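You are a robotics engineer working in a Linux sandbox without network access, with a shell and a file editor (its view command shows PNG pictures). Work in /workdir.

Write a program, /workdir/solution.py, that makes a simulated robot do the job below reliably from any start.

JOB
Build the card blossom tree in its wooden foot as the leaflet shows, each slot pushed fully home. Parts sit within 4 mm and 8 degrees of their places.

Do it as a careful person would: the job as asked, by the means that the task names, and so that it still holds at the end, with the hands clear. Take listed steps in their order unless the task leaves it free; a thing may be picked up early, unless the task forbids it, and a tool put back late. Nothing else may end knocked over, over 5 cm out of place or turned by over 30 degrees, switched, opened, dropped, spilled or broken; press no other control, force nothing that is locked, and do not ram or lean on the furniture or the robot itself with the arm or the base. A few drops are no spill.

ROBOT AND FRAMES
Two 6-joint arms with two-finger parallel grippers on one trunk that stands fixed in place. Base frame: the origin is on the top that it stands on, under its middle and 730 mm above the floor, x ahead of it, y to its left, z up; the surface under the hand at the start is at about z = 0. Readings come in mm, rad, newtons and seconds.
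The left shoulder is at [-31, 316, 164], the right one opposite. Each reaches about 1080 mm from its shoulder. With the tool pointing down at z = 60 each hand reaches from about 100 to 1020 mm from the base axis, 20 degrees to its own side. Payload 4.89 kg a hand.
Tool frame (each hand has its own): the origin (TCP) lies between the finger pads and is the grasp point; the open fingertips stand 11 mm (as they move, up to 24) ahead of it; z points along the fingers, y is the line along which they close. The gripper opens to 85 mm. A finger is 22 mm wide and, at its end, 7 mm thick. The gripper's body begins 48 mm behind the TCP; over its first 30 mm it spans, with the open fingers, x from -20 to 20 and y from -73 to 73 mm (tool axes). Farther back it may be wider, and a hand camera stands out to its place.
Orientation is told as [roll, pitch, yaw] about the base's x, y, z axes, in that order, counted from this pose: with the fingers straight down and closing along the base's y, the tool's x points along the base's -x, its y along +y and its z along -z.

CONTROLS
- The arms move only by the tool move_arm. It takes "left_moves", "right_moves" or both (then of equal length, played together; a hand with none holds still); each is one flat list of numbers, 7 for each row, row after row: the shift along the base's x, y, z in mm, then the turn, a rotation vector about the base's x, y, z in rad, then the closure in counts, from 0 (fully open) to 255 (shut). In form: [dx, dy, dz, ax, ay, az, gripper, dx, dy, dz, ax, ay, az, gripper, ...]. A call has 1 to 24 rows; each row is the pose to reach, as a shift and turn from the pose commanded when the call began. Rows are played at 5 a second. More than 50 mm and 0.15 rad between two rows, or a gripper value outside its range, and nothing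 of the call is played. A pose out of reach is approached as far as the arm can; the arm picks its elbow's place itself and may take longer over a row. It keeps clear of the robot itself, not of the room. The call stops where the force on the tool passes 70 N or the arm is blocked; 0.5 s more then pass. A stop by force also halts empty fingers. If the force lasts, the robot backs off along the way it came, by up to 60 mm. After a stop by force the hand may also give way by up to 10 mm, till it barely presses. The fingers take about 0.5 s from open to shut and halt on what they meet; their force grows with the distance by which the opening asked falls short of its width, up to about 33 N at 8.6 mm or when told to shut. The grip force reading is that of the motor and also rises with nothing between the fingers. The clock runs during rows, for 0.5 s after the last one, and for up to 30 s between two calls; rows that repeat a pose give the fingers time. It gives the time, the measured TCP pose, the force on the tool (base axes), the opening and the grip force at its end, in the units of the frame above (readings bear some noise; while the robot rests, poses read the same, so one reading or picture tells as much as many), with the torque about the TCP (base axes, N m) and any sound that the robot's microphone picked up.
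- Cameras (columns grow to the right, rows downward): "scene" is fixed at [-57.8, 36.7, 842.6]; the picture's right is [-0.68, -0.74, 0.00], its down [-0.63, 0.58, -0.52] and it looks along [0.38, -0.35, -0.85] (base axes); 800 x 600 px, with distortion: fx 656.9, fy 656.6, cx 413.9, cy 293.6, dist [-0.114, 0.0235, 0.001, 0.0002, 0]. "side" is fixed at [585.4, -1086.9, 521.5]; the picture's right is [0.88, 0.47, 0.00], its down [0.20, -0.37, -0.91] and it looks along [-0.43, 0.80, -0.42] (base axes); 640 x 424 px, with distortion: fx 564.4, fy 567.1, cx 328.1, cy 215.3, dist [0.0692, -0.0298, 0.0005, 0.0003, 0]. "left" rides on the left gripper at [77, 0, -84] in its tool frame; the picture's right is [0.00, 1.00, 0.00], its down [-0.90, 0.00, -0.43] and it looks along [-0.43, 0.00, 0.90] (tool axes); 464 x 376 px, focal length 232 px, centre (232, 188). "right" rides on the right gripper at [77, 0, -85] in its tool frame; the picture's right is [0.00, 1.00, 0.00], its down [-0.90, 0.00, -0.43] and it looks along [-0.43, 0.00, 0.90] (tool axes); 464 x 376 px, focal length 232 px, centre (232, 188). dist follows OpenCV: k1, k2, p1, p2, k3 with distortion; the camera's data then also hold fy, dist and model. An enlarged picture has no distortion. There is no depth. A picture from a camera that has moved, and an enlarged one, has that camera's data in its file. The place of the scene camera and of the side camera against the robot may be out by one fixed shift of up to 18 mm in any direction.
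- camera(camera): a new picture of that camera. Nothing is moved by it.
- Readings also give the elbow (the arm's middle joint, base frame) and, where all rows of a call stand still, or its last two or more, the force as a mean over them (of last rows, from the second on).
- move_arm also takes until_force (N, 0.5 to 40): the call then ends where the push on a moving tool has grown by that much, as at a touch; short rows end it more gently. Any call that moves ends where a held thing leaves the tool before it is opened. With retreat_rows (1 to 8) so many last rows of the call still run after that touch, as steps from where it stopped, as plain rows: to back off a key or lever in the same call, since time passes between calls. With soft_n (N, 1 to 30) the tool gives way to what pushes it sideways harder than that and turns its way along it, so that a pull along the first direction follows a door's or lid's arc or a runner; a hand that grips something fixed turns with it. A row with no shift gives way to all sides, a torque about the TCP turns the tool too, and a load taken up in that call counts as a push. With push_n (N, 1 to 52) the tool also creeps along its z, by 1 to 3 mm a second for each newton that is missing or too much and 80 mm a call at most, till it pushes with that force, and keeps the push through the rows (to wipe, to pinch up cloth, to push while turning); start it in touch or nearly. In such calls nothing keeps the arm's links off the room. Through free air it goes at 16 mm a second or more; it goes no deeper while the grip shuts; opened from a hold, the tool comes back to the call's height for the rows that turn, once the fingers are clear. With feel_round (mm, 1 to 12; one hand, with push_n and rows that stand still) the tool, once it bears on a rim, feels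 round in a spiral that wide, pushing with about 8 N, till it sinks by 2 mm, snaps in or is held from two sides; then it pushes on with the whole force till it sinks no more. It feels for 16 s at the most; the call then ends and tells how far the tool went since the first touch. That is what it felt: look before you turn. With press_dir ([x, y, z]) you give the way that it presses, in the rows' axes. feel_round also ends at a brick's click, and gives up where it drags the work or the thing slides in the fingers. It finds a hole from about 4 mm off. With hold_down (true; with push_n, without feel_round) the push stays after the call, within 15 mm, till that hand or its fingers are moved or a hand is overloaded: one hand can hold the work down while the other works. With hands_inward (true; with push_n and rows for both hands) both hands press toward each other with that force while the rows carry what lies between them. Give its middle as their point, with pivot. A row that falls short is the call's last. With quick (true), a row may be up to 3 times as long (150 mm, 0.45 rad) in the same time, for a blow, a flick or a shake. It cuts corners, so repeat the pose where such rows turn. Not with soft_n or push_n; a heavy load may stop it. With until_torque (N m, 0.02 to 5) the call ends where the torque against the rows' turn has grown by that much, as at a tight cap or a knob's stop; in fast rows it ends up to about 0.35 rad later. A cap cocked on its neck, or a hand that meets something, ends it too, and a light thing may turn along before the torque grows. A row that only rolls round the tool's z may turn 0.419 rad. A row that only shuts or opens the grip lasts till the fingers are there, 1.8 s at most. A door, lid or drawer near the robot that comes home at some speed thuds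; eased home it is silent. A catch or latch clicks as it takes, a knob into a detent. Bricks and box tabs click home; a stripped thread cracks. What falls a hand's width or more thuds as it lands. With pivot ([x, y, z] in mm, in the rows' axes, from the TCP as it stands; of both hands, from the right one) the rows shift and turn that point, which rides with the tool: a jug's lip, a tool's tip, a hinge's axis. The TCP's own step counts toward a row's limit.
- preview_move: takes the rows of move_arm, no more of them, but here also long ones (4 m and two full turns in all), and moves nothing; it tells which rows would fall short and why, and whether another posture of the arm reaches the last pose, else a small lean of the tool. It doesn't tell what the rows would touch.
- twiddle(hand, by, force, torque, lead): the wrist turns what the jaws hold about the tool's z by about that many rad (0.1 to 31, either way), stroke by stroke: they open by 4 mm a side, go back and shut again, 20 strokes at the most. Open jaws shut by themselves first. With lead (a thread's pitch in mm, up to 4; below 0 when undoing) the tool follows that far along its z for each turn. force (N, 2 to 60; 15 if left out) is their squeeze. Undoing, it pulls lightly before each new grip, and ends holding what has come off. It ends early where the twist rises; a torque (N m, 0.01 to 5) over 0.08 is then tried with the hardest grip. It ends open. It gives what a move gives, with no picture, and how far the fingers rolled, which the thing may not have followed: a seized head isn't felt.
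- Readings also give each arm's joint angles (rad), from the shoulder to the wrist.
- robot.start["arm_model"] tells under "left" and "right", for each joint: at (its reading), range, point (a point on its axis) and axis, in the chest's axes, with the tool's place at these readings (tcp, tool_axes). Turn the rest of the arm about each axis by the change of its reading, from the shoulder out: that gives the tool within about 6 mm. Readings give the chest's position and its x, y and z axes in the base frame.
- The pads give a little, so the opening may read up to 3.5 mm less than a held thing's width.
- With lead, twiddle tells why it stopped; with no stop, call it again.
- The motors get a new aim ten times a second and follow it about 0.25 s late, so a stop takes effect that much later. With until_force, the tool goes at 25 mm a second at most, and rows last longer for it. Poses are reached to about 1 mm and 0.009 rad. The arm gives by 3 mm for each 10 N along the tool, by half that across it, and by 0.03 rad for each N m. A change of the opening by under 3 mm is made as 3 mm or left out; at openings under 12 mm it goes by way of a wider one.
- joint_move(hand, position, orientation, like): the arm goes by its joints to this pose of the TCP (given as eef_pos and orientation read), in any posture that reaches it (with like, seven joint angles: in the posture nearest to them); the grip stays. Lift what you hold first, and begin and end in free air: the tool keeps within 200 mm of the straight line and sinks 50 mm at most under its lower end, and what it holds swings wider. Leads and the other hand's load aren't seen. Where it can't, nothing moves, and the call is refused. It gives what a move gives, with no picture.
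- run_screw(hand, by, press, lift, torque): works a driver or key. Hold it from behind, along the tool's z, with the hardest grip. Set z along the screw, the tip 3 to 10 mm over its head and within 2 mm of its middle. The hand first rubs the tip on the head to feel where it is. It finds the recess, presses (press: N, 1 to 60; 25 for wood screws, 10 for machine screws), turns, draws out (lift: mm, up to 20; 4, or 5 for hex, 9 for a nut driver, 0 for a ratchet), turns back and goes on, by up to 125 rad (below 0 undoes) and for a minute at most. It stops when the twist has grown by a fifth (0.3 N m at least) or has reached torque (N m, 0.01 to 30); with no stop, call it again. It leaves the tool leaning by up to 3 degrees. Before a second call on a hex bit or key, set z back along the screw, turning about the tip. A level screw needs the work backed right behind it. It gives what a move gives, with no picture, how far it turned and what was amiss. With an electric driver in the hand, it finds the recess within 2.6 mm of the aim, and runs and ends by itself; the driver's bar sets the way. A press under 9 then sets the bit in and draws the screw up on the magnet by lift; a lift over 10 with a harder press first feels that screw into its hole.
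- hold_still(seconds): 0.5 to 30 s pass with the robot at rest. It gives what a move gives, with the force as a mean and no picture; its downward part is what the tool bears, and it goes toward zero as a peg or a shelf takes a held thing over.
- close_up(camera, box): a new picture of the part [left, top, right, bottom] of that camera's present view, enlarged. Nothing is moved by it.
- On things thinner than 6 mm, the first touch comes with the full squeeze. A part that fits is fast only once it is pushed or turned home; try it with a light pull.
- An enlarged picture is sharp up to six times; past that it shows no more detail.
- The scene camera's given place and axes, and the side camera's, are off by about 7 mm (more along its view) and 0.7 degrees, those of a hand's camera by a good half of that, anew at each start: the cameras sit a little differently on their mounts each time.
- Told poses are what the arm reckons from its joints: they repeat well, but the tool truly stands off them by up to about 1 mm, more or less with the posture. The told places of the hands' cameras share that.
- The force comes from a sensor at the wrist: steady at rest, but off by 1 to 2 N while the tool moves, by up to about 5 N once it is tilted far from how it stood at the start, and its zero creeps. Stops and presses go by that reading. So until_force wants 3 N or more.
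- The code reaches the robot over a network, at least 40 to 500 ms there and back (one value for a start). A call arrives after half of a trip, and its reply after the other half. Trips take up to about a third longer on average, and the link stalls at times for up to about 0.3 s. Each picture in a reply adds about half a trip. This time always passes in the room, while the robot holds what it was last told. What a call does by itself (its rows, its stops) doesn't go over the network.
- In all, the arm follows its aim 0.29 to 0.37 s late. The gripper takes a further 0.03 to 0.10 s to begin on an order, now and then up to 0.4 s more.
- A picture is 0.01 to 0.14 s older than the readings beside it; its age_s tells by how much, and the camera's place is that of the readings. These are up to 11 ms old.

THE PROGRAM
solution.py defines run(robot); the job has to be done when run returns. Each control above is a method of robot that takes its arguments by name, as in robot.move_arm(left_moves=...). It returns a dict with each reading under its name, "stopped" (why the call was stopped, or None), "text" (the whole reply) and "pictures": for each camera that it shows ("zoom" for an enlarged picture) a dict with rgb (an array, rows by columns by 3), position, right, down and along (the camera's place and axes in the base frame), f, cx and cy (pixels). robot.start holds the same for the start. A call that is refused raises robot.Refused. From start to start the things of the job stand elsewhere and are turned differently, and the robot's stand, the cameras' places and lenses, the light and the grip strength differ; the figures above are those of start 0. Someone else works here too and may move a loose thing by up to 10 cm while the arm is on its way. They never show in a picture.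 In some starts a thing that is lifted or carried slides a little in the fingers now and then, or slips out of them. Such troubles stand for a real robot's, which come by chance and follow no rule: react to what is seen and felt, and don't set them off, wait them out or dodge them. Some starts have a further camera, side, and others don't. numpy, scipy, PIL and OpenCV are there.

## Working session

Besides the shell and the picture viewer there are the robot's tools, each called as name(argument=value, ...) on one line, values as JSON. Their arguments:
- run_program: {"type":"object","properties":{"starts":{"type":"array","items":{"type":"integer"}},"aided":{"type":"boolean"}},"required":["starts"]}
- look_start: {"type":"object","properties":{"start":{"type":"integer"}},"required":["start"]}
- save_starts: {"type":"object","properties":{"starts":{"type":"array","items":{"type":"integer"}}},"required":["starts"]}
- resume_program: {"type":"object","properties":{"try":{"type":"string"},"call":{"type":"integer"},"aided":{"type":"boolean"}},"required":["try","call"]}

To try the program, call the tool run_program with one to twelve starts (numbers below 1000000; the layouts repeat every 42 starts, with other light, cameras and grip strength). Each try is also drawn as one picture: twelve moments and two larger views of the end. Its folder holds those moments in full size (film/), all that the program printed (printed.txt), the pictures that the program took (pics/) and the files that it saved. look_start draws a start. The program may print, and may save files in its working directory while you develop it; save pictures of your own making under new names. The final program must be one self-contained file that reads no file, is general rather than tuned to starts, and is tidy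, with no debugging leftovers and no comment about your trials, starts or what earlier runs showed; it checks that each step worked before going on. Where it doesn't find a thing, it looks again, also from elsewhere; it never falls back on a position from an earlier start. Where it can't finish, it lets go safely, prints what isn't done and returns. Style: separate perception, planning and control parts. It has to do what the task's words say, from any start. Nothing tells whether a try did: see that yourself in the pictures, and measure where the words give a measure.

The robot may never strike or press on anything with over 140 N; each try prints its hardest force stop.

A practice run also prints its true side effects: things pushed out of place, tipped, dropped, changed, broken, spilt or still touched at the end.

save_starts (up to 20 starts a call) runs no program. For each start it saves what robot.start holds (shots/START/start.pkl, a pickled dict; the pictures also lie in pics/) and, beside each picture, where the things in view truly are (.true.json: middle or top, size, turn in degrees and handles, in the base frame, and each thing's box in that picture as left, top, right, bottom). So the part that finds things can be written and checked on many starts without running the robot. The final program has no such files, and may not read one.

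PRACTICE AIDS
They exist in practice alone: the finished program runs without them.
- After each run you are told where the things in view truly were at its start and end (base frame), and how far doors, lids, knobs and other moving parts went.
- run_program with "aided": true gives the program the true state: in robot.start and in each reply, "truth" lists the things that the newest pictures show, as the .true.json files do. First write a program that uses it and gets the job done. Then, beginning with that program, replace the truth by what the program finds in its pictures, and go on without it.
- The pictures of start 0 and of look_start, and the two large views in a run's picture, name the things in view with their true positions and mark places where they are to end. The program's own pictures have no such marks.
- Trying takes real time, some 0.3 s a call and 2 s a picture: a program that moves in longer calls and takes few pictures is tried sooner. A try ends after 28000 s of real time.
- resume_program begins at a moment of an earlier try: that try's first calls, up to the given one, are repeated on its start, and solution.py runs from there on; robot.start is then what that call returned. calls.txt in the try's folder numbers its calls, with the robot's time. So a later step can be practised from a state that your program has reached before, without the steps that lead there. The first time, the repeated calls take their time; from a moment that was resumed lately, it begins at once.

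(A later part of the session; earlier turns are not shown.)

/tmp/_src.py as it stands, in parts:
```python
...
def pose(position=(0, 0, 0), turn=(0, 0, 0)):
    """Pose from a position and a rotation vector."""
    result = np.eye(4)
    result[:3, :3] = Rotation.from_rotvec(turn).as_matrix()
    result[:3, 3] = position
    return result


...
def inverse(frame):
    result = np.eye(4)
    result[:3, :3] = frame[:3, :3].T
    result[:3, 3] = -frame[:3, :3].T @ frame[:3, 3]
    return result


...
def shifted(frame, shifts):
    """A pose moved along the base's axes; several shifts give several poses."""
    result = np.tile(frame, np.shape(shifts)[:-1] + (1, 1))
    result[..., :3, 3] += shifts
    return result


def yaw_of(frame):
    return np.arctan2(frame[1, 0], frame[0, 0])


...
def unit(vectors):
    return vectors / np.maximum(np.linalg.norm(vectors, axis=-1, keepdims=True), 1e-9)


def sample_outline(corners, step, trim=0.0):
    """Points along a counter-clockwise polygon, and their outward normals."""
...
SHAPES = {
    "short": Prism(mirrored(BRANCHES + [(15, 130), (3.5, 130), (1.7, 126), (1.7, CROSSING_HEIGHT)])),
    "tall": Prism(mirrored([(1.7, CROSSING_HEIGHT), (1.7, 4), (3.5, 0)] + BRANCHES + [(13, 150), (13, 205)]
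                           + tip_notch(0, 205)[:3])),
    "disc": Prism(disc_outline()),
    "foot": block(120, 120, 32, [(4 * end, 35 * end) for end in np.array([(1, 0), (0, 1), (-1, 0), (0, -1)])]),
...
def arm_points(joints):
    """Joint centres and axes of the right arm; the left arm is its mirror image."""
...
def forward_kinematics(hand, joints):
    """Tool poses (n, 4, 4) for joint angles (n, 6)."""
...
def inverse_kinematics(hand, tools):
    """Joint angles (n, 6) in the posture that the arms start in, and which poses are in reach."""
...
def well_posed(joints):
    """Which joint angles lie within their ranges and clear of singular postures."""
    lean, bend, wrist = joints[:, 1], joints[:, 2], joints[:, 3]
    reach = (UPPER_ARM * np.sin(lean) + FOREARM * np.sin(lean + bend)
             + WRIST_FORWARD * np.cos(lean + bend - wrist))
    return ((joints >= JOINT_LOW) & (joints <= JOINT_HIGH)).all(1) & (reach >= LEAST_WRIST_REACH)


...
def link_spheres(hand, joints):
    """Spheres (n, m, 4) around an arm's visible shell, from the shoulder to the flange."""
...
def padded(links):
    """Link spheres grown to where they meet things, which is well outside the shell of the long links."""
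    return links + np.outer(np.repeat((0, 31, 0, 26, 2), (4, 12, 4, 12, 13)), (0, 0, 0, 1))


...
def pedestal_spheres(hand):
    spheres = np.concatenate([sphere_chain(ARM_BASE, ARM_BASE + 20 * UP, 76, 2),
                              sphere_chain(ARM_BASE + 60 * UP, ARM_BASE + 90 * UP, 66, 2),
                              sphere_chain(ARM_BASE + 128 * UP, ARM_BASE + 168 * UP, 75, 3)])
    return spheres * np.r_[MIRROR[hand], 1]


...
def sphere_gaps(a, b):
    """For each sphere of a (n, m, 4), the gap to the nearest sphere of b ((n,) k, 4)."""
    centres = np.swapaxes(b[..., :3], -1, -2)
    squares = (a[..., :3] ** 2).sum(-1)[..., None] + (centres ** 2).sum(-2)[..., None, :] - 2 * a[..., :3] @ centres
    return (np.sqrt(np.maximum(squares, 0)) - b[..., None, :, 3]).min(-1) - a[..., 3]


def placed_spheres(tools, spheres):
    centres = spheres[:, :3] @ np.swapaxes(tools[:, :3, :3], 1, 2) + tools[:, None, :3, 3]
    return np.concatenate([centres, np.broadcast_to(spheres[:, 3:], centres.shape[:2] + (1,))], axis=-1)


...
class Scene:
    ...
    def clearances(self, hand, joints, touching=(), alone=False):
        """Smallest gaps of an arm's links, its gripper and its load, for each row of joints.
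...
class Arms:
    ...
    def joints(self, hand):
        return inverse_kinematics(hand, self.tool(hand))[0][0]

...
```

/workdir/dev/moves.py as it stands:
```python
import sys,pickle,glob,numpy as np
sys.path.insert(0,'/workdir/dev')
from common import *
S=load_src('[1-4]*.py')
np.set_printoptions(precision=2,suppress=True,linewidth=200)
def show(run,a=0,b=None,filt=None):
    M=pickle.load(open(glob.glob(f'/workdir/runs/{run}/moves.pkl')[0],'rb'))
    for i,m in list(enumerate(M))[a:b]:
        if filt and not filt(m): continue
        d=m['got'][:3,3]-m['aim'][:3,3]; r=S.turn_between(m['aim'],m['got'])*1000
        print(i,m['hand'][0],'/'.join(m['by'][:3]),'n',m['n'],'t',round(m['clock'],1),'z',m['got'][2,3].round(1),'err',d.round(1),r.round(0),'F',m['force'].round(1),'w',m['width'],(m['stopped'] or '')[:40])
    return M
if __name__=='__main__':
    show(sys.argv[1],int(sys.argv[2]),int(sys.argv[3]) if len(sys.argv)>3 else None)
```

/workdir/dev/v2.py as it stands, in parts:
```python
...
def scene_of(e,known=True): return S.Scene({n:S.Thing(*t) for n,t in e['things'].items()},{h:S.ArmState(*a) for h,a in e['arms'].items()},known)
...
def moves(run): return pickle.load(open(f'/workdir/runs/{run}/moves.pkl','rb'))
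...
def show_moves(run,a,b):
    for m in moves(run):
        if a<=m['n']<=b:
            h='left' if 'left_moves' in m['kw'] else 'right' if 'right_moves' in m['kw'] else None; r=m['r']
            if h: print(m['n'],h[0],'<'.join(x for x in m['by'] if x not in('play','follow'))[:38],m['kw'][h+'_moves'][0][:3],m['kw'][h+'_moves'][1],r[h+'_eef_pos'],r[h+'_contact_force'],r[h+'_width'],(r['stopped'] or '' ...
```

```bash
cd /workdir/dev; ./py <<'E'
q=np.array([1.468,-0.026,1.07,1.353,1.936,0.82])
sh=S.link_spheres('left',q)[0]; 
print(S.forward_kinematics('left',q)[0,:3,3])
for name,B in (('mast',S.MAST_SPHERES),('trunk',S.TRUNK_SPHERES)):
    g=S.sphere_gaps(sh[None],B)[0]; i=g.argmin(); print(name,g.min().round(),i,sh[i].round())
    gp=S.sphere_gaps(S.padded(sh[None]),B)[0]; i=gp.argmin(); print(' padded',gp.min().round(),i,sh[i].round())
print(sh[[19,31,32,36,37,40,41,44]].round())
M=moves('027_start115'); r=[m for m in M if m['n']==147][0]['r']; print(r['right_joint angles'],r['right_eef_pos'],r['left_elbow'])
qr=np.delete(r['right_joint angles'],2); o=S.link_spheres('right',qr)[0]
print('other',S.sphere_gaps(sh[None],o).min())
E
grep -n "" /workdir/runs/027_start115/calls.txt | sed -n 147,149p | cut -c1-400
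```

```text
[ 63.15 -74.09 601.02]
mast 45.0 41 [-38. -10. 834.  43.]
 padded 43.0 41 [-38. -10. 834.  43.]
trunk 263.0 44 [  3. -35. 741.  43.]
 padded 261.0 44 [  3. -35. 741.  43.]
[[-87. 416. 589.  60.]
 [ 87.  93. 786.  44.]
 [100.  95. 786.  43.]
 [-40.  80. 786.  43.]
 [-42.  99. 780.  43.]
 [-30. -15. 816.  43.]
 [-38. -10. 834.  43.]
 [  3. -35. 741.  43.]]
[2.098, -0.304, 0.0, 0.908, 0.606, 1.571, -1.504] [-154.3, -318.1, 650.2] [52.0, 429.9, 589.0]
other 240.85627051627597
147:147 328.5 s move_arm
148:148 329.4 s move_arm
149:149 330.2 s move_arm
```

```bash
cd /workdir; ls runs/027_start115 runs/027_start115/film; cat dev/x_prev_chk.py | head -60; sed -n 1,60p dev/x_prev.py
```

```text
runs/027_start115:
calls.txt
film
film.png
log.pkl
moves.pkl
pics
printed.txt
solution.py

runs/027_start115/film:
00_0s.png
01_19s.png
02_61s.png
03_79s.png
04_104s.png
05_160s.png
06_178s.png
07_211s.png
08_244s.png
09_293s.png
10_329s.png
11_366s.png
from x_prev_an6 import *
def g(h,q,qo):
    sc=S.Scene({}, {h:S.ArmState(q,17.),S.OTHER[h]:S.ArmState(qo,17.)})
    return (np.array(sc.clearances(h,q))[:2,0]-[8,2])
S.Scene.room_gaps=lambda self,sp: np.full(sp.shape[:-1],60.)
for m in (29.0,):
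    S.OWN_ARM_MARGIN=m
    bad=[(h,q.round(2),why[-4:],g(h,q,qo).round(0),round(d)) for h,q,qo,why,r,d,_ in B if g(h,q,qo).min()>0]
    print(m,len(bad),len(B),'free passing',sum(g(*f).min()>0 for f in FREE),len(FREE))
    if m==4: 
        for b in bad: print(b)

import pickle,time
def run(robot):
    job=Job(robot); arms=job.arms; t0=time.time()
    for hand in HANDS:
        arms.slide(hand, shifted(arms.tool(hand), 150 * UP), stride=30); arms.open(hand, WORK_OPENING)
    rng=np.random.default_rng(1); out=[]
    for h,N in (('left',900),('right',500)):
        o=OTHER[h]; job.rest(o)
        hub=np.array([0.5,-0.1,1.2,1.1,np.pi/2,0.0]); job.go(h,hub)
        origin=arms.tool(h); ol=job.scene.arm_spheres(o); hs=hand_spheres(17.)
        others=np.concatenate([MAST_SPHERES,fixed_spheres(o),ol])
        n=0
        while n<N:
            p=np.array([rng.uniform(-50,520),rng.uniform(-800,350),rng.uniform(25,400)]); az=rng.uniform(-np.pi,np.pi)
            tool=pose(p,np.array([np.cos(az),np.sin(az),0])*rng.uniform(0,1.05))@level_pose(0,0,rng.uniform(-np.pi,np.pi))@TOOL_DOWN
            q,ok=inverse_kinematics(h,tool)
            if not ok[0]: continue
            L=link_spheres(h,q); G=placed_spheres(tool[None],hs)
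            trunk=np.concatenate([fixed_spheres(h)[None],L],1)
            g=[sphere_gaps(L[:,:20],others).min(),sphere_gaps(L[:,20:],others).min(),sphere_gaps(G,others).min(),sphere_gaps(L[:,37:],trunk[:,:22]).min(),sphere_gaps(G,trunk[:,:41]).min()]
            k=int(np.argmin(g))
            if not -25<g[k]<(35 if k==0 else 15): continue
            if k==0 and rng.random()<0.5: continue
            q=q[0]; mid=np.r_[0.6*q[0]+0.4*hub[0] if q[0]>0.5 else q[0],hub[1:5],q[5]]
            Q=np.concatenate([np.linspace(hub,mid,7)[1:],mid+np.outer(1-np.linspace(1,0,19)[1:]**1.7,q-mid)])
            T=forward_kinematics(h,Q)
            rows=[np.r_[t[:3,3]-origin[:3,3],turn_between(origin,t),200] for t in T]
            try: txt=robot.preview_move(**{h+'_moves':np.ravel(rows).tolist()})['text']
            except robot.Refused as e: txt='REFUSED '+str(e)
            out.append((h,Q,arms.joints(o),txt)); n+=1
            if time.time()-t0>(700 if h=='left' else 1100): break
    pickle.dump(out,open('prev.pkl','wb')); print(len(out),time.time()-t0)
```

```bash
cd /workdir/dev; ./py <<'E' | cut -c1-420
run='027_start119'
show_moves(run,74,135)
M=moves(run)
for m in M:
    if m['n'] in (89,90): print(m['n'],m['by'][:5],m['kw'],m['text'], m['r']['right_eef_pos'],m['r']['right_orientation'],m['r']['right_joint angles'],m['r']['right_ft_torque'])
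E
```

```text
75 l shift<pick<perform<build<run [0.0, 0.0, 45.0] 7 [220.5, -486.8, 218.0] [-0.8, 0.5, 0.2] 2.9 
76 l go<rest<approach<take_hold [-230.77, 680.23, 433.55] 22 [-10.3, 193.5, 651.4] [0.1, 0.1, -1.1] 2.9 
77 l go<rest<approach<take_hold [-144.19, 125.18, 0.15] 9 [-154.8, 318.8, 651.0] [-0.1, 0.1, -0.5] 2.9 
78 r go<go_to<approach<take_hold [375.83, 82.57, -141.84] 14 [221.6, -235.8, 509.9] [-0.6, -0.3, 0.7] 17.3 
79 r go<go_to<approach<take_hold [-31.73, -343.13, -161.51] 14 [189.8, -578.8, 348.9] [0.5, 1.8, 0.4] 17.3 
82 r shift<go_to_height<approach<take_hold< [-0.0, -0.0, -120.41] 11 [189.8, -578.9, 228.6] [0.6, 2.2, 0.6] 17.3 
85 r slide<align<approach<take_hold [-1.22, -2.48, -0.19] 1 [188.5, -581.8, 228.5] [0.4, 1.9, 0.9] 17.3 
87 r shift<go_to_height<take_hold<pick<perf [-0.0, -0.0, -90.09] 23 [189.0, -581.7, 137.9] [0.3, 1.8, 0.8] 17.3 
88 r open<grip<take_hold<pick<perform [0.0, 0.0, 0.0] 2 [188.9, -581.7, 137.9] [0.4, 1.6, 0.8] 2.9 
90 r shift<pick<perform<build<run [0.0, 0.0, 90.0] 13 [188.6, -582.0, 227.7] [1.5, 0.6, -1.0] 3.2 
91 r shift<go_to_height<recover<build<run [0.0, 0.0, 120.0] 13 [188.7, -581.2, 348.2] [0.6, 1.7, 0.3] 2.9 
92 l go<go_to<visit<measure_hold [295.17, -121.85, 0.45] 17 [140.7, 196.6, 652.1] [-0.7, 0.4, -0.5] 2.9 
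93 l go<go_to<visit<measure_hold [106.4, 3.37, -20.67] 7 [246.9, 200.2, 631.8] [-0.2, 0.7, -0.6] 2.9 
94 l go<go_to<visit<measure_hold [199.72, -441.88, -166.67] 14 [446.2, -242.4, 464.9] [-0.2, 1.0, -0.1] 2.9 
98 r go<rest<survey<recover [39.16, -6.42, 303.45] 9 [228.1, -587.8, 651.4] [0.1, -0.3, -0.6] 2.9 
99 r go<rest<survey<recover [-31.57, 361.79, 0.15] 16 [196.2, -226.3, 651.5] [0.1, 0.0, 0.1] 2.9 
100 r go<rest<survey<recover [-350.69, -92.38, 0.05] 16 [-153.9, -319.1, 651.2] [-0.4, 0.4, -0.2] 2.9 
101 l shift<go_to_height<recover<build<run [0.0, 0.0, 0.0] 1 [446.3, -242.0, 465.2] [-0.4, 1.5, -0.2] 2.9 
102 l shift<go_to_height<recover<build<run [0.0, 0.0, 0.0] 1 [446.3, -242.0, 465.2] [-0.7, 1.3, 0.0] 2.9 
103 l shift<go_to_height<recover<build<run [0.0, 0.0, 0.0] 1 [446.3, -242.0, 465.2] [-0.2, 1.4, -0.3] 2.9 
104 l shift<go_to_height<recover<build<run [0.0, 0.0, 0.0] 1 [446.3, -242.0, 465.2] [-0.5, 1.5, -0.1] 2.9 
105 l shift<go_to_height<recover<build<run [0.0, 0.0, 0.0] 1 [446.3, -242.0, 465.2] [-0.3, 1.4, 0.3] 2.9 
106 l shift<go_to_height<recover<build<run [0.0, 0.0, 0.0] 1 [446.3, -242.0, 465.2] [-0.5, 2.0, 0.1] 2.9 
107 l shift<go_to_height<recover<build<run [0.0, 0.0, 0.0] 1 [446.3, -242.0, 465.2] [-0.3, 1.4, -0.1] 2.9 
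108 l shift<go_to_height<recover<build<run [0.0, 0.0, 0.0] 1 [446.3, -242.0, 465.2] [-0.3, 1.4, 0.1] 2.9 
109 l shift<go_to_height<recover<build<run [0.0, 0.0, 0.0] 1 [446.3, -242.0, 465.2] [-0.4, 1.5, 0.1] 2.9 
110 l shift<go_to_height<recover<build<run [0.0, 0.0, 0.0] 1 [446.3, -242.0, 465.2] [-0.4, 1.3, -0.2] 2.9 
111 l shift<go_to_height<recover<build<run [0.0, 0.0, 0.0] 1 [446.3, -242.0, 465.2] [-0.6, 1.5, -0.3] 2.9 
112 l shift<go_to_height<recover<build<run [0.0, 0.0, 0.0] 1 [446.3, -242.0, 465.2] [0.0, 1.4, -0.3] 2.9 
113 l shift<go_to_height<recover<build<run [0.0, 0.0, 0.0] 1 [446.3, -242.0, 465.2] [-0.3, 1.4, -0.2] 2.9 
114 l shift<go_to_height<recover<build<run [0.0, 0.0, 0.0] 1 [446.3, -242.0, 465.2] [-0.2, 1.2, -0.4] 2.9 
115 l shift<go_to_height<recover<build<run [0.0, 0.0, 0.0] 1 [446.3, -242.0, 465.2] [-0.9, 1.7, -0.3] 2.9 
116 l shift<go_to_height<recover<build<run [0.0, 0.0, 0.0] 1 [446.3, -242.0, 465.2] [-0.5, 1.0, -0.2] 2.9 
117 l shift<go_to_height<recover<build<run [0.0, 0.0, 0.0] 1 [446.3, -242.0, 465.2] [-0.6, 1.0, -0.2] 2.9 
118 l shift<go_to_height<recover<build<run [0.0, 0.0, 0.0] 1 [446.3, -242.0, 465.2] [-0.8, 1.1, -0.1] 2.9 
119 l shift<go_to_height<recover<build<run [0.0, 0.0, 0.0] 1 [446.3, -242.0, 465.2] [-0.1, 1.1, -0.1] 2.9 
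120 l shift<go_to_height<recover<build<run [0.0, 0.0, 0.0] 1 [446.3, -242.0, 465.2] [-0.4, 1.1, -0.5] 2.9 
121 l shift<go_to_height<recover<build<run [0.0, 0.0, 0.0] 1 [446.3, -242.0, 465.2] [-0.6, 1.1, -0.4] 2.9 
122 l shift<go_to_height<recover<build<run [0.0, 0.0, 0.0] 1 [446.3, -242.0, 465.2] [-0.8, 1.3, -0.5] 2.9 
123 l shift<go_to_height<recover<build<run [0.0, 0.0, 0.0] 1 [446.3, -242.0, 465.2] [-0.2, 1.2, -0.5] 2.9 
124 l open<wind_up<run<run<_run_code [0.0, 0.0, 0.0] 2 [446.3, -242.0, 465.1] [-0.4, 1.6, -0.4] 16.7 
125 r go<go_to<visit<set_down [450.54, -117.72, 0.35] 21 [295.5, -436.1, 651.7] [-0.2, 0.4, 0.0] 2.9 
126 r go<go_to<visit<set_down [175.85, -206.75, -490.03] 19 [471.8, -643.3, 161.7] [-0.4, -2.3, -0.2] 2.9 
128 r shift<set_down<wind_up<run<run [-0.0, -0.0, -60.0] 21 [472.5, -643.7, 141.8] [-0.1, -2.4, 0.9] 2.9 stopped in row 11 (right hand)
129 r open<let_go<set_down<wind_up<run [0.0, 0.0, 0.0] 2 [471.6, -643.1, 141.7] [-0.5, -2.2, 0.2] 16.7 
130 r shift<go_to_height<let_go<set_down<win [0.0, 0.0, 79.97] 9 [471.4, -643.2, 221.4] [-0.5, -2.3, -0.3] 16.7 
131 r go<rest<wind_up<run [-0.0, -0.0, 350.0] 10 [471.4, -643.2, 571.3] [0.0, -2.1, -0.1] 16.7 
132 r go<rest<wind_up<run [-159.23, 515.09, 70.88] 15 [312.5, -127.9, 642.6] [0.5, -0.2, -0.2] 16.7 
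133 r go<rest<wind_up<run [-466.99, -190.78, 58.95] 15 [-154.5, -319.3, 701.1] [-0.1, 0.3, -0.1] 16.7 
134 r go<rest<wind_up<run [0.01, 0.62, -49.55] 5 [-154.0, -318.4, 651.5] [-0.4, 0.1, 0.3] 16.7 
89 ['pause', 'grip', 'take_hold', 'pick', 'perform'] {'seconds': 0.5} [] [189.0, -581.7, 137.9] [0.0, 0.527, -1.079] [-1.386, -0.342, 0.0, 2.358, 1.51, 1.724, -0.269] [-0.28, 0.12, 0.11]
90 ['play', 'shift', 'pick', 'perform', 'build'] {'right_moves': ([0.0, 0.0, 90.0, 0.0, 0.0, 0.0, 255.0], 13)} ['the right upper arm leant on something, up to 8 N'] [188.6, -582.0, 227.7] [-0.002, 0.522, -1.082] [-1.388, -0.429, 0.0, 2.166, 1.236, 1.724, -0.267] [-0.31, 0.0, 0.02]
```

View /workdir/runs/027_start119/film.png

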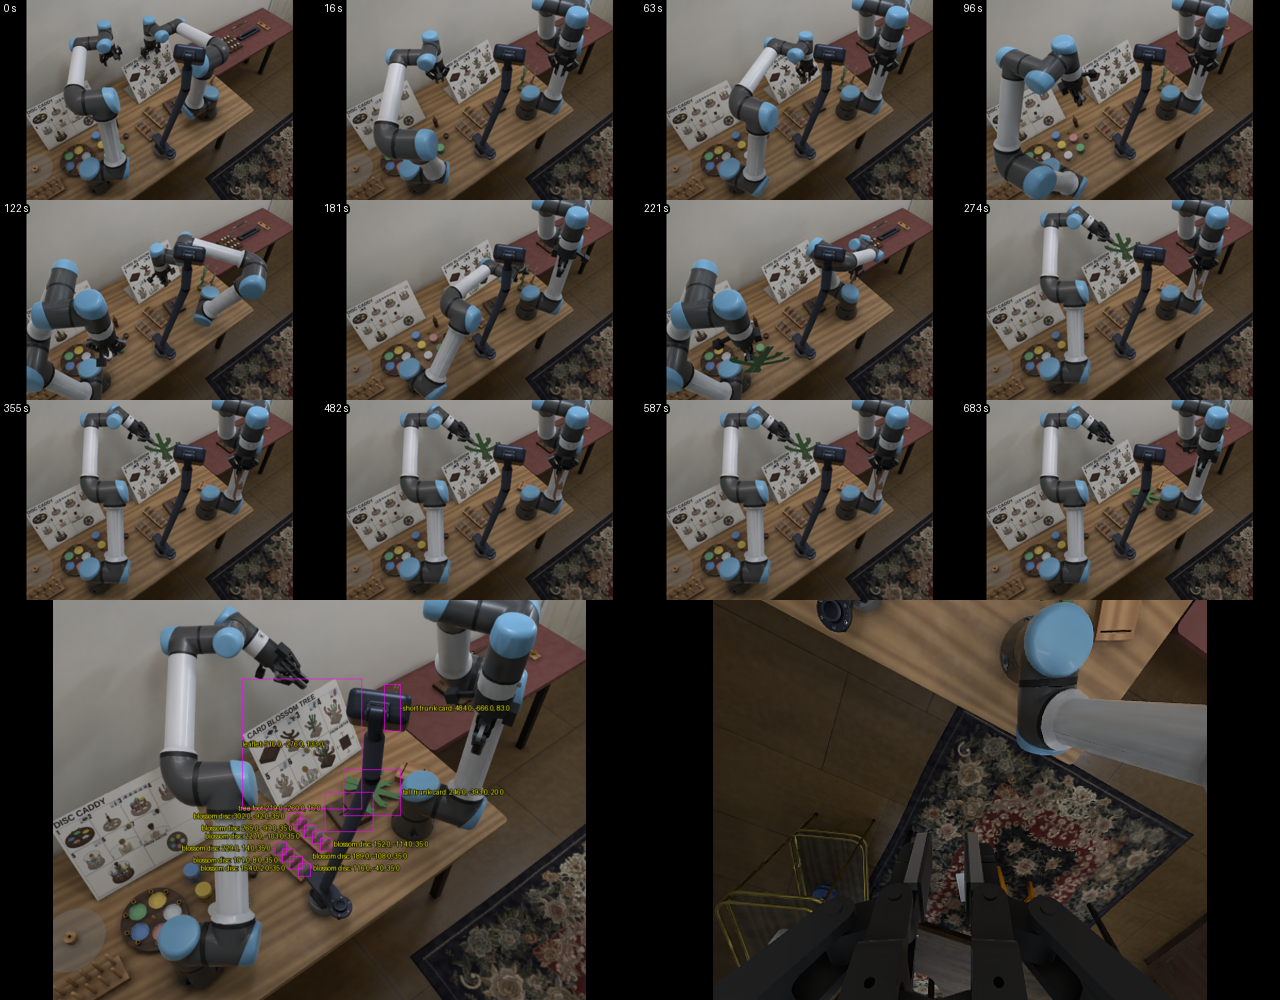

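```bash
cd /workdir/dev; ./py <<'E' | cut -c1-420
run='027_start119'
M={m['n']:m for m in moves(run)}; L=log(run)
e=[e for e in L if e['n']<=89][-1]; sc=scene_of(e)
def tool(r,h): return S.pose(r[h+'_eef_pos'],S.Rotation.from_euler('xyz',r[h+'_orientation']).as_rotvec())@S.TOOL_DOWN
T=tool(M[89]['r'],'right'); card=e['fit']['short']; hold=S.inverse(T)@card
print('card',card[:3,3],np.degrees(S.yaw_of(card)))
pts,_=S.sample_outline(S.SHAPES['short'].outline,2.0); pts=np.c_[pts[:,0],0*pts[:,0],pts[:,1],0*pts[:,0]+1.5]
for dz in range(0,121,15):
    Tz=S.shifted(T,dz*S.UP); q,ok=S.inverse_kinematics('right',Tz); li=S.padded(S.link_spheres('right',q))
    ld=S.placed_spheres((Tz@hold)[None],pts); g=S.sphere_gaps(ld,li[:,:39])[0]; i=g.argmin()
    sh,el,wr,side,*_=S.arm_points(q); p=ld[0,i,:3]; u=S.unit(el-sh)[0]; d=p-sh[0]
    g2=S.sphere_gaps(li,ld)[0]
    print(dz,g.min().round(1),'pt',pts[i,[0,2]],'link',g2.argmin(),'along',(d@u).round(),'lat',(d@side[0]).round(),'perp',(d@np.cross(side[0],u)).round(), 'ped',S.sphere_gaps(ld,S.pedestal_spheres('right')).min().round())
# stuck pose
e=L[-1]; sc=scene_of(e); print(sc.arms['left'].joints,S.well_posed(sc.arms['left'].joints[None]),np.array(sc.clearances('left',sc.arms['left'].joints)).T, M[101]['r']['left_joint angles'])
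E
```

```text
card [ 185.55 -576.05   10.01] -61.89732413955042
0 9.5 pt [-118.  124.] link 1 along -50.0 lat 59.0 perp 50.0 ped 11.0
15 4.7 pt [-118.  124.] link 1 along -37.0 lat 59.0 perp 54.0 ped 11.0
30 3.0 pt [-118.  124.] link 1 along -24.0 lat 59.0 perp 59.0 ped 11.0
45 3.0 pt [-118.  108.] link 1 along -25.0 lat 59.0 perp 59.0 ped 11.0
60 4.1 pt [-118.  106.] link 1 along -14.0 lat 59.0 perp 63.0 ped 11.0
75 8.3 pt [-117.25  104.31] link 1 along -3.0 lat 60.0 perp 69.0 ped 14.0
90 14.9 pt [-117.25  104.31] link 1 along 10.0 lat 60.0 perp 76.0 ped 19.0
105 23.5 pt [-117.25  104.31] link 1 along 23.0 lat 60.0 perp 82.0 ped 25.0
120 31.5 pt [-117.25  104.31] link 5 along 37.0 lat 60.0 perp 88.0 ped 34.0
[ 0.63  0.83  0.2   0.75  0.76 -1.93] [False] [[47.29 60.   60.  ]] [0.625, 0.824, 0.0, 0.215, 0.763, 0.756, -1.932]
```

```bash
cd /workdir/dev; cat x_probe.py; cat ../runs/026_start44/printed.txt | cut -c1-200 | head -30; cat ../runs/023_start44/printed.txt | cut -c1-200 | head -40; cat x_prev_an.py | head -30
```

```text
import pickle,base64
E=pickle.loads(base64.b64decode("gASVZRcAAAAAAAB9lCiMBnRoaW5nc5R9lCiMBGZvb3SUKGgDjBZudW1weS5fY29yZS5tdWx0aWFycmF5lIwMX3JlY29uc3RydWN0lJOUjAVudW1weZSMB25kYXJyYXmUk5RLAIWUQwFilIeUUpQoSwFLBEsEhpRoB4wFZHR5cGWUk5SMAmY4lImIh5RSlChLA4wBPJROTk5K/////0r/////SwB0lGKJQ4AdIxcH2OPtP3zc++/c2tY//Jgo0ACqzT71uwLH445pQHnD/+/c2ta/kIMVB9jj7T8DuGyk8brUPpWRu424uXTA0esgSfDNub6Oepny9ajYvkJ2/f///+8/864zuWI0wz4AAAAAAAAAAAAAAAAAAAAAAAAAAAAAAAAAAAAAAADwP5R0lGJOTmgGaAlLAIWUaAuHlFKUKEsBSwRLBIaUaBOJQ4Dwl+mgf+PtP76TXUur3NY/IliVuC1bsj5KftvBXqVpQNTSXUur3Na/L5fpoH/j7T8L0pRtMOmpPoTZIGSuvnTAKsLbTcMIqb5ogyf7ZqiyvnPg/////+8/nssgUK/xM74AAAAAAAAAAAAAAAAAAAAAAAAAAAAAAAAAAAAAAADwP5R0lGJ0lIwFc3RhbmSUKGgfaAZoCUsAhZRoC4eUUpQoSwFLBEsEhpRoE4lDgAgVTIkpmYc/0tuIxnT/7z9e62KRm0bWPn/GQC5Ck3NA/56KxnT/778/t/+IKZmHP794PGsC5Ls+rNW0XuwJgcAJwZkts9y6PswizAbMWta+MN/9////7z/mUZm30PvDvgAAAAAAAAAAAAAAAAAAAAAAAAAAAAAAAAAAAAAAAPA/lHSUYk5OaAZoCUsAhZRoC4eUUpQoSwFLBEsEhpRoE4lDgO89n7ukBWY/pDsdbPj/7z/e8UqbEgS2Pv/ABVFmg3NA80QdbPj/778vhtG7pAVmPwJElLYZQ7K+A4HfAEkZgcAZv0QSPFKyvsGrewp897W+3Mz/////7z+c7VQLFE1tPgAAAAAAAAAAAAAAAAAAAAAAAAAAAAAAAAAAAAAAAPA/lHSUYnSUjAVyYWNrNZQoaC1oBmgJSwCFlGgLh5RSlChLAUsESwSGlGgTiUOAKvCQInuE0T+enCPsKcfuPwqQhMv7gMc+BZ7ccoRjYkB/RCPsKcfuvysRkyJ7hNE/gSdqBilbyL5J6pHOxiJjwAnOpGf3282+zKBbYSbhv76Q4f7////vP1y6/c6Lb5O+AAAAAAAAAAAAAAAAAAAAAAAAAAAAAAAAAAAAAAAA8D+UdJRiTk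5oBmgJSwCFlGgLh5RSlChLAUsESwSGlGgTiUOAB2sKcNZw0T+wxC/C88nuP3HXIE+JWaY+oz494MV7YkC4zC/C88nuv4ZiCnDWcNE/WRuxIKnvkT6WIWpPdh5jwAKIaNgBTnQ+9sDolqHyp77w9v/////vPzWk5tBmwig+AAAAAAAAAAAAAAAAAAAAAAAAAAAAAAAAAAAAAAAA8D+UdJRidJSMBXJhY2s0lChoO2gGaAlLAIWUaAuHlFKUKEsBSwRLBIaUaBOJQ4AmeNclzBvKP9AlM2vGU+8/AJQTpjb0yD5qJv4m5vN1QCTsMWvGU++/FSreJcwbyj/wzG7eqF/TvlKJGSKR91PAbvs1C+eC1b5CvFFXoobAvvvs/f///+8/5t6lzX5Ev74AAAAAAAAAAAAAAAAAAAAAAAAAAAAAAAAAAAAAAADwP5R0lGJOTmgGaAlLAIWUaAuHlFKUKEsBSwRLBIaUaBOJQ4Bsz4Y3FBjKPznsKv33U+8/G/Xj7WLYiz7yizgc1QJ2QGHpKv33U++/bNmGNxQYyj8zDywLx86bvp1nQj5K3VPAnICJL+EPnr7DG1Jjc9h/vjf8/////+8/zlLX0M0nMj4AAAAAAAAAAAAAAAAAAAAAAAAAAAAAAAAAAAAAAADwP5R0lGJ0lIwHbGVhZmxldJQoaEloBmgJSwCFlGgLh5RSlChLAUsESwSGlGgTiUOAM9lRnMvb7z/EVU2BoAq4vxZA1vPZf8G+9xxHTTPDf0DieFGBoAq4P0jhUZzL2+8/muMPwjX0vT6+bpTCkTp3wCAdWMr7A8A+P6nWY9+NwL5ce//////vP+DVqh12w/Q9AAAAAAAAAAAAAAAAAAAAAAAAAAAAAAAAAAAAAAAA8D+UdJRiTk5oTHSUjAVzaG9ydJQoaFFoBmgJSwCFlGgLh5RSlChLAUsESwSGlGgTiUOAYuA1ANDvhj8g6WiedP/vP+qAceIPa2a/s9WqBOdkcUDNdtktfP/vv/2OmAAI74Y/4HjW3CNTQr/91UhW2Q2BwJImeAnDUUG/+henBdZ3Zj9b7b3R9//vP0KZpkxKFSRAAAAAAAAAAAAAAAAAAAAAAAAAAAAAAAAAAAAAAAAA8D+UdJRijARsZWZ0lE5oBmgJSwCFlGgLh5RSlChLAUsESwSGlGgTiUOAAAAAAAAA8D8AAAAAAAAAAAAAAAAAAAAAAAAAAAAAAAAAAAAAAAAAAAAAAAAAAPA/AAAAAAAAAABmZmZmZqZBwAAAAAAAAAAAAAAAAAAAAAAAAAAAAADwPwAAAAAAACRAAAAAAAAAAAAAAAAAAAAAAAAAAAAAAAAAAAAAAAAA8D+UdJRidJSMBHRhbGyUKGhgaAZoCUsAhZRoC4eUUpQoSwFLBEsEhpRoE4lDgLcf9j4g5dM/UGQP22pO7r8jOFUOE4O0P8nPqCNRHWXA/EImJftL7T9Jkx0RfYvUP/nF6axkB88/lx2n6K+1dsA4pAqw5lbQv83Mr79PYmC/1MeBxoHw7j/QizLQQjl9QAAAAAAAAAAAAAAAAAAAAAAAAAAAAAAAAAAAAAAAAPA/lHSUYowFcmlnaHSUTmgGaAlLAIWUaAuHlFKUKEsBSwRLBIaUaBOJQ4AAAAAAAADwPwAAAAAAAAAAAAAAAAAAAAAAAAAAAAAAAAAAAAAAAAAAAAAAAAAA8D8AAAAAAAAAAGZmZmZmpkFAAAAAAAAAAAAAAAAAAAAAAAAAAAAAAPA/AAAAAAAAJEAAAAAAAAAAAAAAAAAAAAAAAAAAAAAAAAAAAAAAAADwP5R0lGJ0lIwPZGlzYyAxIG9mIHJhY2s1lCiMBGRpc2OUaAZoCUsAhZRoC4eUUpQoSwFLBEsEhpRoE4lDgOSVMLzDkdE/asQtZQPF7j9m+eCcYNZ/v6SFVatNb1JAkxxaR0XF7r/uf0lOnpHRP/utVA0FImK/PrXA58bGZcCjDqu/QnjWPpeciBk1jYA/EAyTgrv/7z9TUWMD9YFBQAAAAAAAAAAAAAAAAAAAAAAAAAAAAAAAAAAAAAAAAPA/lHSUYmgtjARwaW5rlGgGaAlLAIWUaAuHlFKUKEsBSwRLBIaUaBOJQ4AAAAAAAADwPwAAAAAAAAAAAAAAAAAAAAAAAAAAAAAAAAAAAAAAAAAAAAAAAAAA8D8AAAAAAAAAAAAAAAAAAFPAAAAAAAAAAAAAAAAAAAAAAAAAAAAAAPA/AAAAAACAQUAAAAAAAAAAAAAAAAAAAAAAAAAAAAAAAAAAAAAAAADwP5R0lGJ0lIwPZGlzYyAyIG9mIHJhY2s1lChocGgGaAlLAIWUaAuHlFKUKEsBSwRLBIaUaBOJQ4AReQ5XG4vRP5Wn98f/xe4/9O6Q2puCfb9vntAj9JZbQAWxpW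A4xu6/TVnstPuK0T9KeAyYhqhgv+wvpD7wd2TA/TO5rqw+9D6MOC2wuql+PyjXKzzF/+8/auu3BpmBQUAAAAAAAAAAAAAAAAAAAAAAAAAAAAAAAAAAAAAAAADwP5R0lGJoLYwFd2hpdGWUaAZoCUsAhZRoC4eUUpQoSwFLBEsEhpRoE4lDgAAAAAAAAPA/AAAAAAAAAAAAAAAAAAAAAAAAAAAAAAAAAAAAAAAAAAAAAAAAAADwPwAAAAAAAAAAAAAAAAAAQ8AAAAAAAAAAAAAAAAAAAAAAAAAAAAAA8D8AAAAAAIBBQAAAAAAAAAAAAAAAAAAAAAAAAAAAAAAAAAAAAAAAAPA/lHSUYnSUjA9kaXNjIDMgb2YgcmFjazWUKGhwaAZoCUsAhZRoC4eUUpQoSwFLBEsEhpRoE4lDgL6CVa6Wj9E/VJLQqlzF7j8pEBrnkWF9v+jTqLkdWWJA62lFxpTF7r/ooY5Gdo/RPwK7PRZI3mC/nTI2ISIoY8CWTN5jut7ovkFdIM9TkX4/QcGemcX/7z/y1Gj5LHtBQAAAAAAAAAAAAAAAAAAAAAAAAAAAAAAAAAAAAAAAAPA/lHSUYmgtaIZoBmgJSwCFlGgLh5RSlChLAUsESwSGlGgTiUOAAAAAAAAA8D8AAAAAAAAAAAAAAAAAAAAAAAAAAAAAAAAAAAAAAAAAAAAAAAAAAPA/AAAAAAAAAAAAAAAAAAAAAAAAAAAAAAAAAAAAAAAAAAAAAAAAAADwPwAAAAAAgEFAAAAAAAAAAAAAAAAAAAAAAAAAAAAAAAAAAAAAAAAA8D+UdJRidJSMD2Rpc2MgNCBvZiByYWNrNZQoaHBoBmgJSwCFlGgLh5RSlChLAUsESwSGlGgTiUOAfwV9OE1s0T9EdHTZlMruP4mfI4PDXFy/HNlf+YvrZkAW624dmMruv1xMH05LbNE/7qeoTp5XQL9YE1DxYuBhwAmFtkp1FeK+GJPEf/6DXT8y/c6Y/P/vP6s0S06JfUFAAAAAAAAAAAAAAAAAAAAAAAAAAAAAAAAAAAAAAAAA8D+UdJRiaC1od2gGaAlLAIWUaAuHlFKUKEsBSwRLBIaUaBOJQ4AAAAAAAADwPwAAAAAAAAAAAAAAAAAAAAAAAAAAAAAAAAAAAAAAAAAAAAAAAAAA8D8AAAAAAAAAAAAAAAAAAENAAAAAAAAAAAAAAAAAAAAAAAAAAAAAAPA/AAAAAACAQUAAAAAAAAAAAAAAAAAAAAAAAAAAAAAAAAAAAAAAAADwP5R0lGJ0lIwPZGlzYyA1IG9mIHJhY2s1lChocGgGaAlLAIWUaAuHlFKUKEsBSwRLBIaUaBOJQ4A+BewUtm7RP23X6b9Ayu4/0m/ZpVSWMb/dhjaljX9rQI9x9tNAyu6/qoOvBbZu0T+sUAvFBkYXv1ZHIjQJlGDAFC5QhZ/a6b7Q66gKz4EyP0lejer//+8/zk55y759QUAAAAAAAAAAAAAAAAAAAAAAAAAAAAAAAAAAAAAAAADwP5R0lGJoLYwGeWVsbG93lGgGaAlLAIWUaAuHlFKUKEsBSwRLBIaUaBOJQ4AAAAAAAADwPwAAAAAAAAAAAAAAAAAAAAAAAAAAAAAAAAAAAAAAAAAAAAAAAAAA8D8AAAAAAAAAAAAAAAAAAFNAAAAAAAAAAAAAAAAAAAAAAAAAAAAAAPA/AAAAAACAQUAAAAAAAAAAAAAAAAAAAAAAAAAAAAAAAAAAAAAAAADwP5R0lGJ0lIwPZGlzYyAxIG9mIHJhY2s0lChocGgGaAlLAIWUaAuHlFKUKEsBSwRLBIaUaBOJQ4BocfGcCDzKP8MetU0CUu8/te50/NU1cj9fUN3dsntyQKqOjnoXUu+/sP9vnPc7yj85JVL0vd9NP9ztKfKh7VbAQMJ3z5HN877OYoFMzZZyv/TzBGfq/+8//JSnq4iDQUAAAAAAAAAAAAAAAAAAAAAAAAAAAAAAAAAAAAAAAADwP5R0lGJoO2iGaAZoCUsAhZRoC4eUUpQoSwFLBEsEhpRoE4lDgAAAAAAAAPA/AAAAAAAAAAAAAAAAAAAAAAAAAAAAAAAAAAAAAAAAAAAAAAAAAADwPwAAAAAAAAAAAAAAAACATMAAAAAAAAAAAAAAAAAAAAAAAAAAAAAA8D8AAAAAAIBBQAAAAAAAAAAAAAAAAAAAAAAAAAAAAAAAAAAAAAAAAPA/lHSUYnSUjA9kaXNjIDIgb2YgcmFjazSUKGhwaAZoCUsAhZRoC4eUUpQoSwFLBEsEhpRoE4lDgLLW5ez3AMo/1mDo8ilV7z+nmkahfTtTP2PcvM8sy3RA51SXbCtV779eOfHf9gDKP8KYZuKmpi0/Ncq+68D5VMCcgLmFzcvxvoXAsz2UlVO/2MRggP7/7z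8cW969XX1BQAAAAAAAAAAAAAAAAAAAAAAAAAAAAAAAAAAAAAAAAPA/lHSUYmg7aHdoBmgJSwCFlGgLh5RSlChLAUsESwSGlGgTiUOAAAAAAAAA8D8AAAAAAAAAAAAAAAAAAAAAAAAAAAAAAAAAAAAAAAAAAAAAAAAAAPA/AAAAAAAAAAAAAAAAAAAzwAAAAAAAAAAAAAAAAAAAAAAAAAAAAADwPwAAAAAAgEFAAAAAAAAAAAAAAAAAAAAAAAAAAAAAAAAAAAAAAAAA8D+UdJRidJSMD2Rpc2MgMyBvZiByYWNrNJQoaHBoBmgJSwCFlGgLh5RSlChLAUsESwSGlGgTiUOA4Y8wUvgKyj8LbL85oVTvP6s0BaJCM2I/wSATk3gfd0DyjOuCplTvv1mWpln0Cso/c9pj6FjMPD+5EE1zqwxTwEOvYiAq2va+UEjQDE2NYr/GmSuf+v/vP8WQa5/ne0FAAAAAAAAAAAAAAAAAAAAAAAAAAAAAAAAAAAAAAAAA8D+UdJRiaDtod2gGaAlLAIWUaAuHlFKUKEsBSwRLBIaUaBOJQ4AAAAAAAADwPwAAAAAAAAAAAAAAAAAAAAAAAAAAAAAAAAAAAAAAAAAAAAAAAAAA8D8AAAAAAAAAAAAAAAAAADNAAAAAAAAAAAAAAAAAAAAAAAAAAAAAAPA/AAAAAACAQUAAAAAAAAAAAAAAAAAAAAAAAAAAAAAAAAAAAAAAAADwP5R0lGJ0lIwPZGlzYyA0IG9mIHJhY2s0lChocGgGaAlLAIWUaAuHlFKUKEsBSwRLBIaUaBOJQ4DEasgRfA/KP0gz0X41VO8/bGyMrfvMfD+ZoR6qnHN5QFHFkXJqVO+/QwxL2FAPyj8kd2yptrtXP6Gz9a66G1HAHw2ZxPoD7L4ydaS5zWd9v9Hl2vTJ/+8/vJ7NOEOAQUAAAAAAAAAAAAAAAAAAAAAAAAAAAAAAAAAAAAAAAADwP5R0lGJoO2iGaAZoCUsAhZRoC4eUUpQoSwFLBEsEhpRoE4lDgAAAAAAAAPA/AAAAAAAAAAAAAAAAAAAAAAAAAAAAAAAAAAAAAAAAAAAAAAAAAADwPwAAAAAAAAAAAAAAAACATEAAAAAAAAAAAAAAAAAAAAAAAAAAAAAA8D8AAAAAAIBBQAAAAAAAAAAAAAAAAAAAAAAAAAAAAAAAAAAAAAAAAPA/lHSUYnSUdYwEYXJtc5R9lChoWChoBmgJSwCFlGgLh5RSlChLAUsGhZRoE4lDMPwm7sRYfvU/AExWYWyG4D9r45cxJ+XyP7KIbJpBEQBAytIfH7gBAEBljiDfhj7tP5R0lGJHQAgAAAAAAABoUWgGaAlLAIWUaAuHlFKUKEsBSwRLBIaUaBOJQ4BzzXj1trbrvwp0I06ulFY+C3Bn9i//379g5zmYQ49NQHdMke99N10+E///////7z8r9YpGQsg1vgAAAAAAAAAA3W5n9i//3z8ZV0/atVJTvnfOePW2tuu/ynJT7FqbXEAAAAAAAAAAAAAAAAAAAAAAAAAAAAAAAAAAAAAAAADwP5R0lGJ0lGhnKGgGaAlLAIWUaAuHlFKUKEsBSwaFlGgTiUMwcIk02HTPAEAM1vmTizvTv814nebQ2uw/hPdf/mA74z/JSnh8iS35P1p86BX/bus/lHSUYkdACAAAAAAAAGhgaAZoCUsAhZRoC4eUUpQoSwFLBEsEhpRoE4lDgGiL/PJS7O6/0+kJi5+lGj5felRQlXbQv3C9prxpzUdAcXwJ8bZMC75u///////vP79jJxK5W0M+AAAAAAAAAIDDeVRQlXbQP7LnKFNQJUM+iYz88lLs7r9vJLbU2vBmQAAAAAAAAAAAAAAAAAAAAAAAAAAAAAAAAAAAAAAAAPA/lHSUYnSUdXUu"))
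def run(robot):
    job=Job(robot); arms=job.arms; arms.closure={'left':255,'right':255}
    job.table=Scene({n:Thing(*t) for n,t in E['things'].items()},{h:ArmState(*a) for h,a in E['arms'].items()})
    hold=job.table.arms['left'].hold; outline=SHAPES['short'].edges.points
    for heading in (2.1,2.85,1.2):
        job.go('right',np.r_[heading,REST[1:5],0.86])
        for z,az in ((100,0.2),(135,0.2),(165,0.2),(210,0.2),(135,-0.9),(135,1.0)):
            d=np.array([np.cos(az),np.sin(az),0]); done=False
            for flip,tilt in itertools.product((1,-1),(0.45,0.25,0.1)):
                card=level_pose(0,0,az+(flip<0)*np.pi)@pose(turn=(0,-flip*tilt,0)); P=apply(card,outline); tip=P[np.argmin(P@d)]
                start=shifted(card,ARM_BASE+125*d+z*UP-tip)@inverse(hold)
                J,ok=inverse_kinematics('left',shifted(start,np.outer((0,-65),d)))
                if ok.all() and np.min(job.scene.clearances('left',J[:1]))>8 and np.min(job.scene.clearances('left',J[1:])[:2])>3 and find_route(job.scene,'left',J[0]) is not None:
                    job.go('left',J[0]); hit=arms.shift('left',-65*d,2.0,3.5); arms.pause()
                    P=apply(arms.tool('left')@hold,outline); r=np.hypot(*(P-ARM_BASE)[:,:2].T)
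                    print(heading,'az',az,'z',P[np.argmin(r),2].round(),'r',r.min().round(1),hit,arms.reading['left_contact_force'],arms.reading['left_width'])
                    arms.slide('left',start,10.0); done=True; break
            if not done: print(heading,z,az,'none')
2.1 az 0.2 z 99.0 r 69.5 True [0.0, -1.3, -0.3] 2.9
2.1 az 0.2 z 135.0 r 72.0 True [2.3, -0.2, -0.5] 2.9
2.1 az 0.2 z 165.0 r 72.5 True [1.1, -0.2, -0.4] 2.9
2.1 az 0.2 z 210.0 r 60.1 False [0.3, -0.6, -1.0] 2.9
2.1 135 -0.9 none
2.1 az 1.0 z 134.0 r 73.3 True [0.8, 1.2, -0.8] 2.9
2.85 az 0.2 z 100.0 r 68.2 True [0.5, -0.9, 0.2] 2.9
2.85 az 0.2 z 135.0 r 73.8 True [1.3, -0.5, -0.3] 2.9
2.85 az 0.2 z 165.0 r 73.5 True [2.0, -0.7, 0.3] 2.9
2.85 az 0.2 z 210.0 r 62.7 False [3.3, 0.5, 0.1] 2.9
2.85 135 -0.9 none
2.85 az 1.0 z 135.0 r 71.9 True [0.8, 0.3, -0.4] 2.9
1.2 az 0.2 z 100.0 r 67.3 True [0.8, -0.6, 0.5] 2.9
1.2 az 0.2 z 135.0 r 73.7 True [1.5, -0.2, -0.7] 2.9
1.2 az 0.2 z 165.0 r 73.9 True [1.6, -0.6, -0.8] 2.9
1.2 az 0.2 z 210.0 r 59.9 False [0.6, -0.6, -0.1] 2.9
1.2 135 -0.9 none
1.2 az 1.0 z 135.0 r 77.4 True [0.8, 0.2, -0.8] 2.9
[ 0.28 -0.69  1.99  1.23  1.82  1.89]
-0.69 h 0.062 before [ 51. 126.] after [ 75. 115.] [246.0, -301.0, 95.0] 0.0 2 up to 16 Nup to 17 N
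-0.3 h -0.133 before [ 52. 127.] after [ 72. 105.] [262.0, -309.0, 96.0] 8.0 3 up to 15 Nup to 10 N
0.1 h -0.312 before [ 52. 116.] after [65. 95.] [264.0, -317.0, 95.0] 16.0 2  up to 8 N up to 8 N
Traceback (most recent call last):
  File "solution.py", line 2037, in run
    txt=go(Q(near),5.0); arms.pause()
  File "solution.py", line 2016, in go
    arms.follow('right',forward_kinematics('right',line[i:i+23]))
    ~~~~~~~~~~~^^^^^^^^^^^^^^^^^^^^^^^^^^^^^^^^^^^^^^^^^^^^^^^^^^
  File "solution.py", line 1661, in follow
    return self.play(hand, rows, until_force)
           ~~~~~~~~~^^^^^^^^^^^^^^^^^^^^^^^^^
  File "solution.py", line 1652, in play
    raise Trouble(f"the {hand} arm was stopped: {stopped}")
<run_path>.Trouble: the right arm was stopped: stopped in row 3 (right hand): the force on the tool passed its limit at 84 N (the readings are from after the stop); the commanded pose is now the measu
import sys,re,collections; sys.path.insert(0,'/workdir/dev')
from moves import *
D=pickle.load(open('/workdir/runs/020_start40/prev.pkl','rb'))
cnt=collections.Counter(); B=[]; FREE=[]
for h,Q,qo,txt in D:
    m=re.search(r'\(row (\d+): ([^;]*); short by ([\d.]+) mm and ([\d.]+) rad',txt)
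    if not m:
        cnt[txt[:40]]+=1
        if 'every row' in txt: FREE+= [(h,q,qo) for q in Q[6:]]
        continue
    cnt[m.group(2)]+=1
    r=int(m.group(1))-1
    FREE+=[(h,q,qo) for q in Q[6:r]]
    if r>0:
        T=S.forward_kinematics(h,Q[r-1:r+1]); d,a=S.gap(*T); sh=1-float(m.group(3))/max(d,1e-6)
        B.append((h,Q[r-1]+np.clip(sh,0,1)*(Q[r]-Q[r-1]),qo,m.group(2),r,d,Q[r]))
if __name__=='__main__':
    print(cnt); print([t for _,_,_,t in D if 'fall' in t][:3])
    def pairs(h,q,qo):
        L=S.link_spheres(h,q)[0]; hs=S.hand_spheres(17.); G=np.c_[S.apply(S.forward_kinematics(h,q)[0],hs[:,:3]),hs[:,3]]; o=S.OTHER[h]
        R={}
        for an,A,bn,Bb in [('upper',L[:20],'mast',S.MAST_SPHERES),('fore',L[20:],'mast',S.MAST_SPHERES),('hand',G,'mast',S.MAST_SPHERES),
              ('fore',L[20:],'ped',S.fixed_spheres(o)),('hand',G,'ped',S.fixed_spheres(o)),('link',L,'olink',S.link_spheres(o,qo)[0]),('hand',G,'olink',S.link_spheres(o,qo)[0]),
              ('wrist',L[37:],'own',np.r_[S.fixed_spheres(h),L[:16]]),('hand',G,'own',np.r_[S.fixed_spheres(h),L[:35]])]:
            Dd=np.linalg.norm(A[:,None,:3]-Bb[None,:,:3],axis=-1)-A[:,None,3]-Bb[None,:,3]; R[an+'-'+bn]=Dd.min()
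        return R
    G=collections.defaultdict(list)
    for h,q,qo,why,r,d,_ in B:
        R=pairs(h,q,qo); k=min(R,key=lambda k:R[k]-(25 if k=='upper-mast' else 0)); G[(h,why,k)].append(R[k])
    for k in sorted(G): print(k,len(G[k]),np.percentile(G[k],[0,10,50,90,100]).round(0))
```

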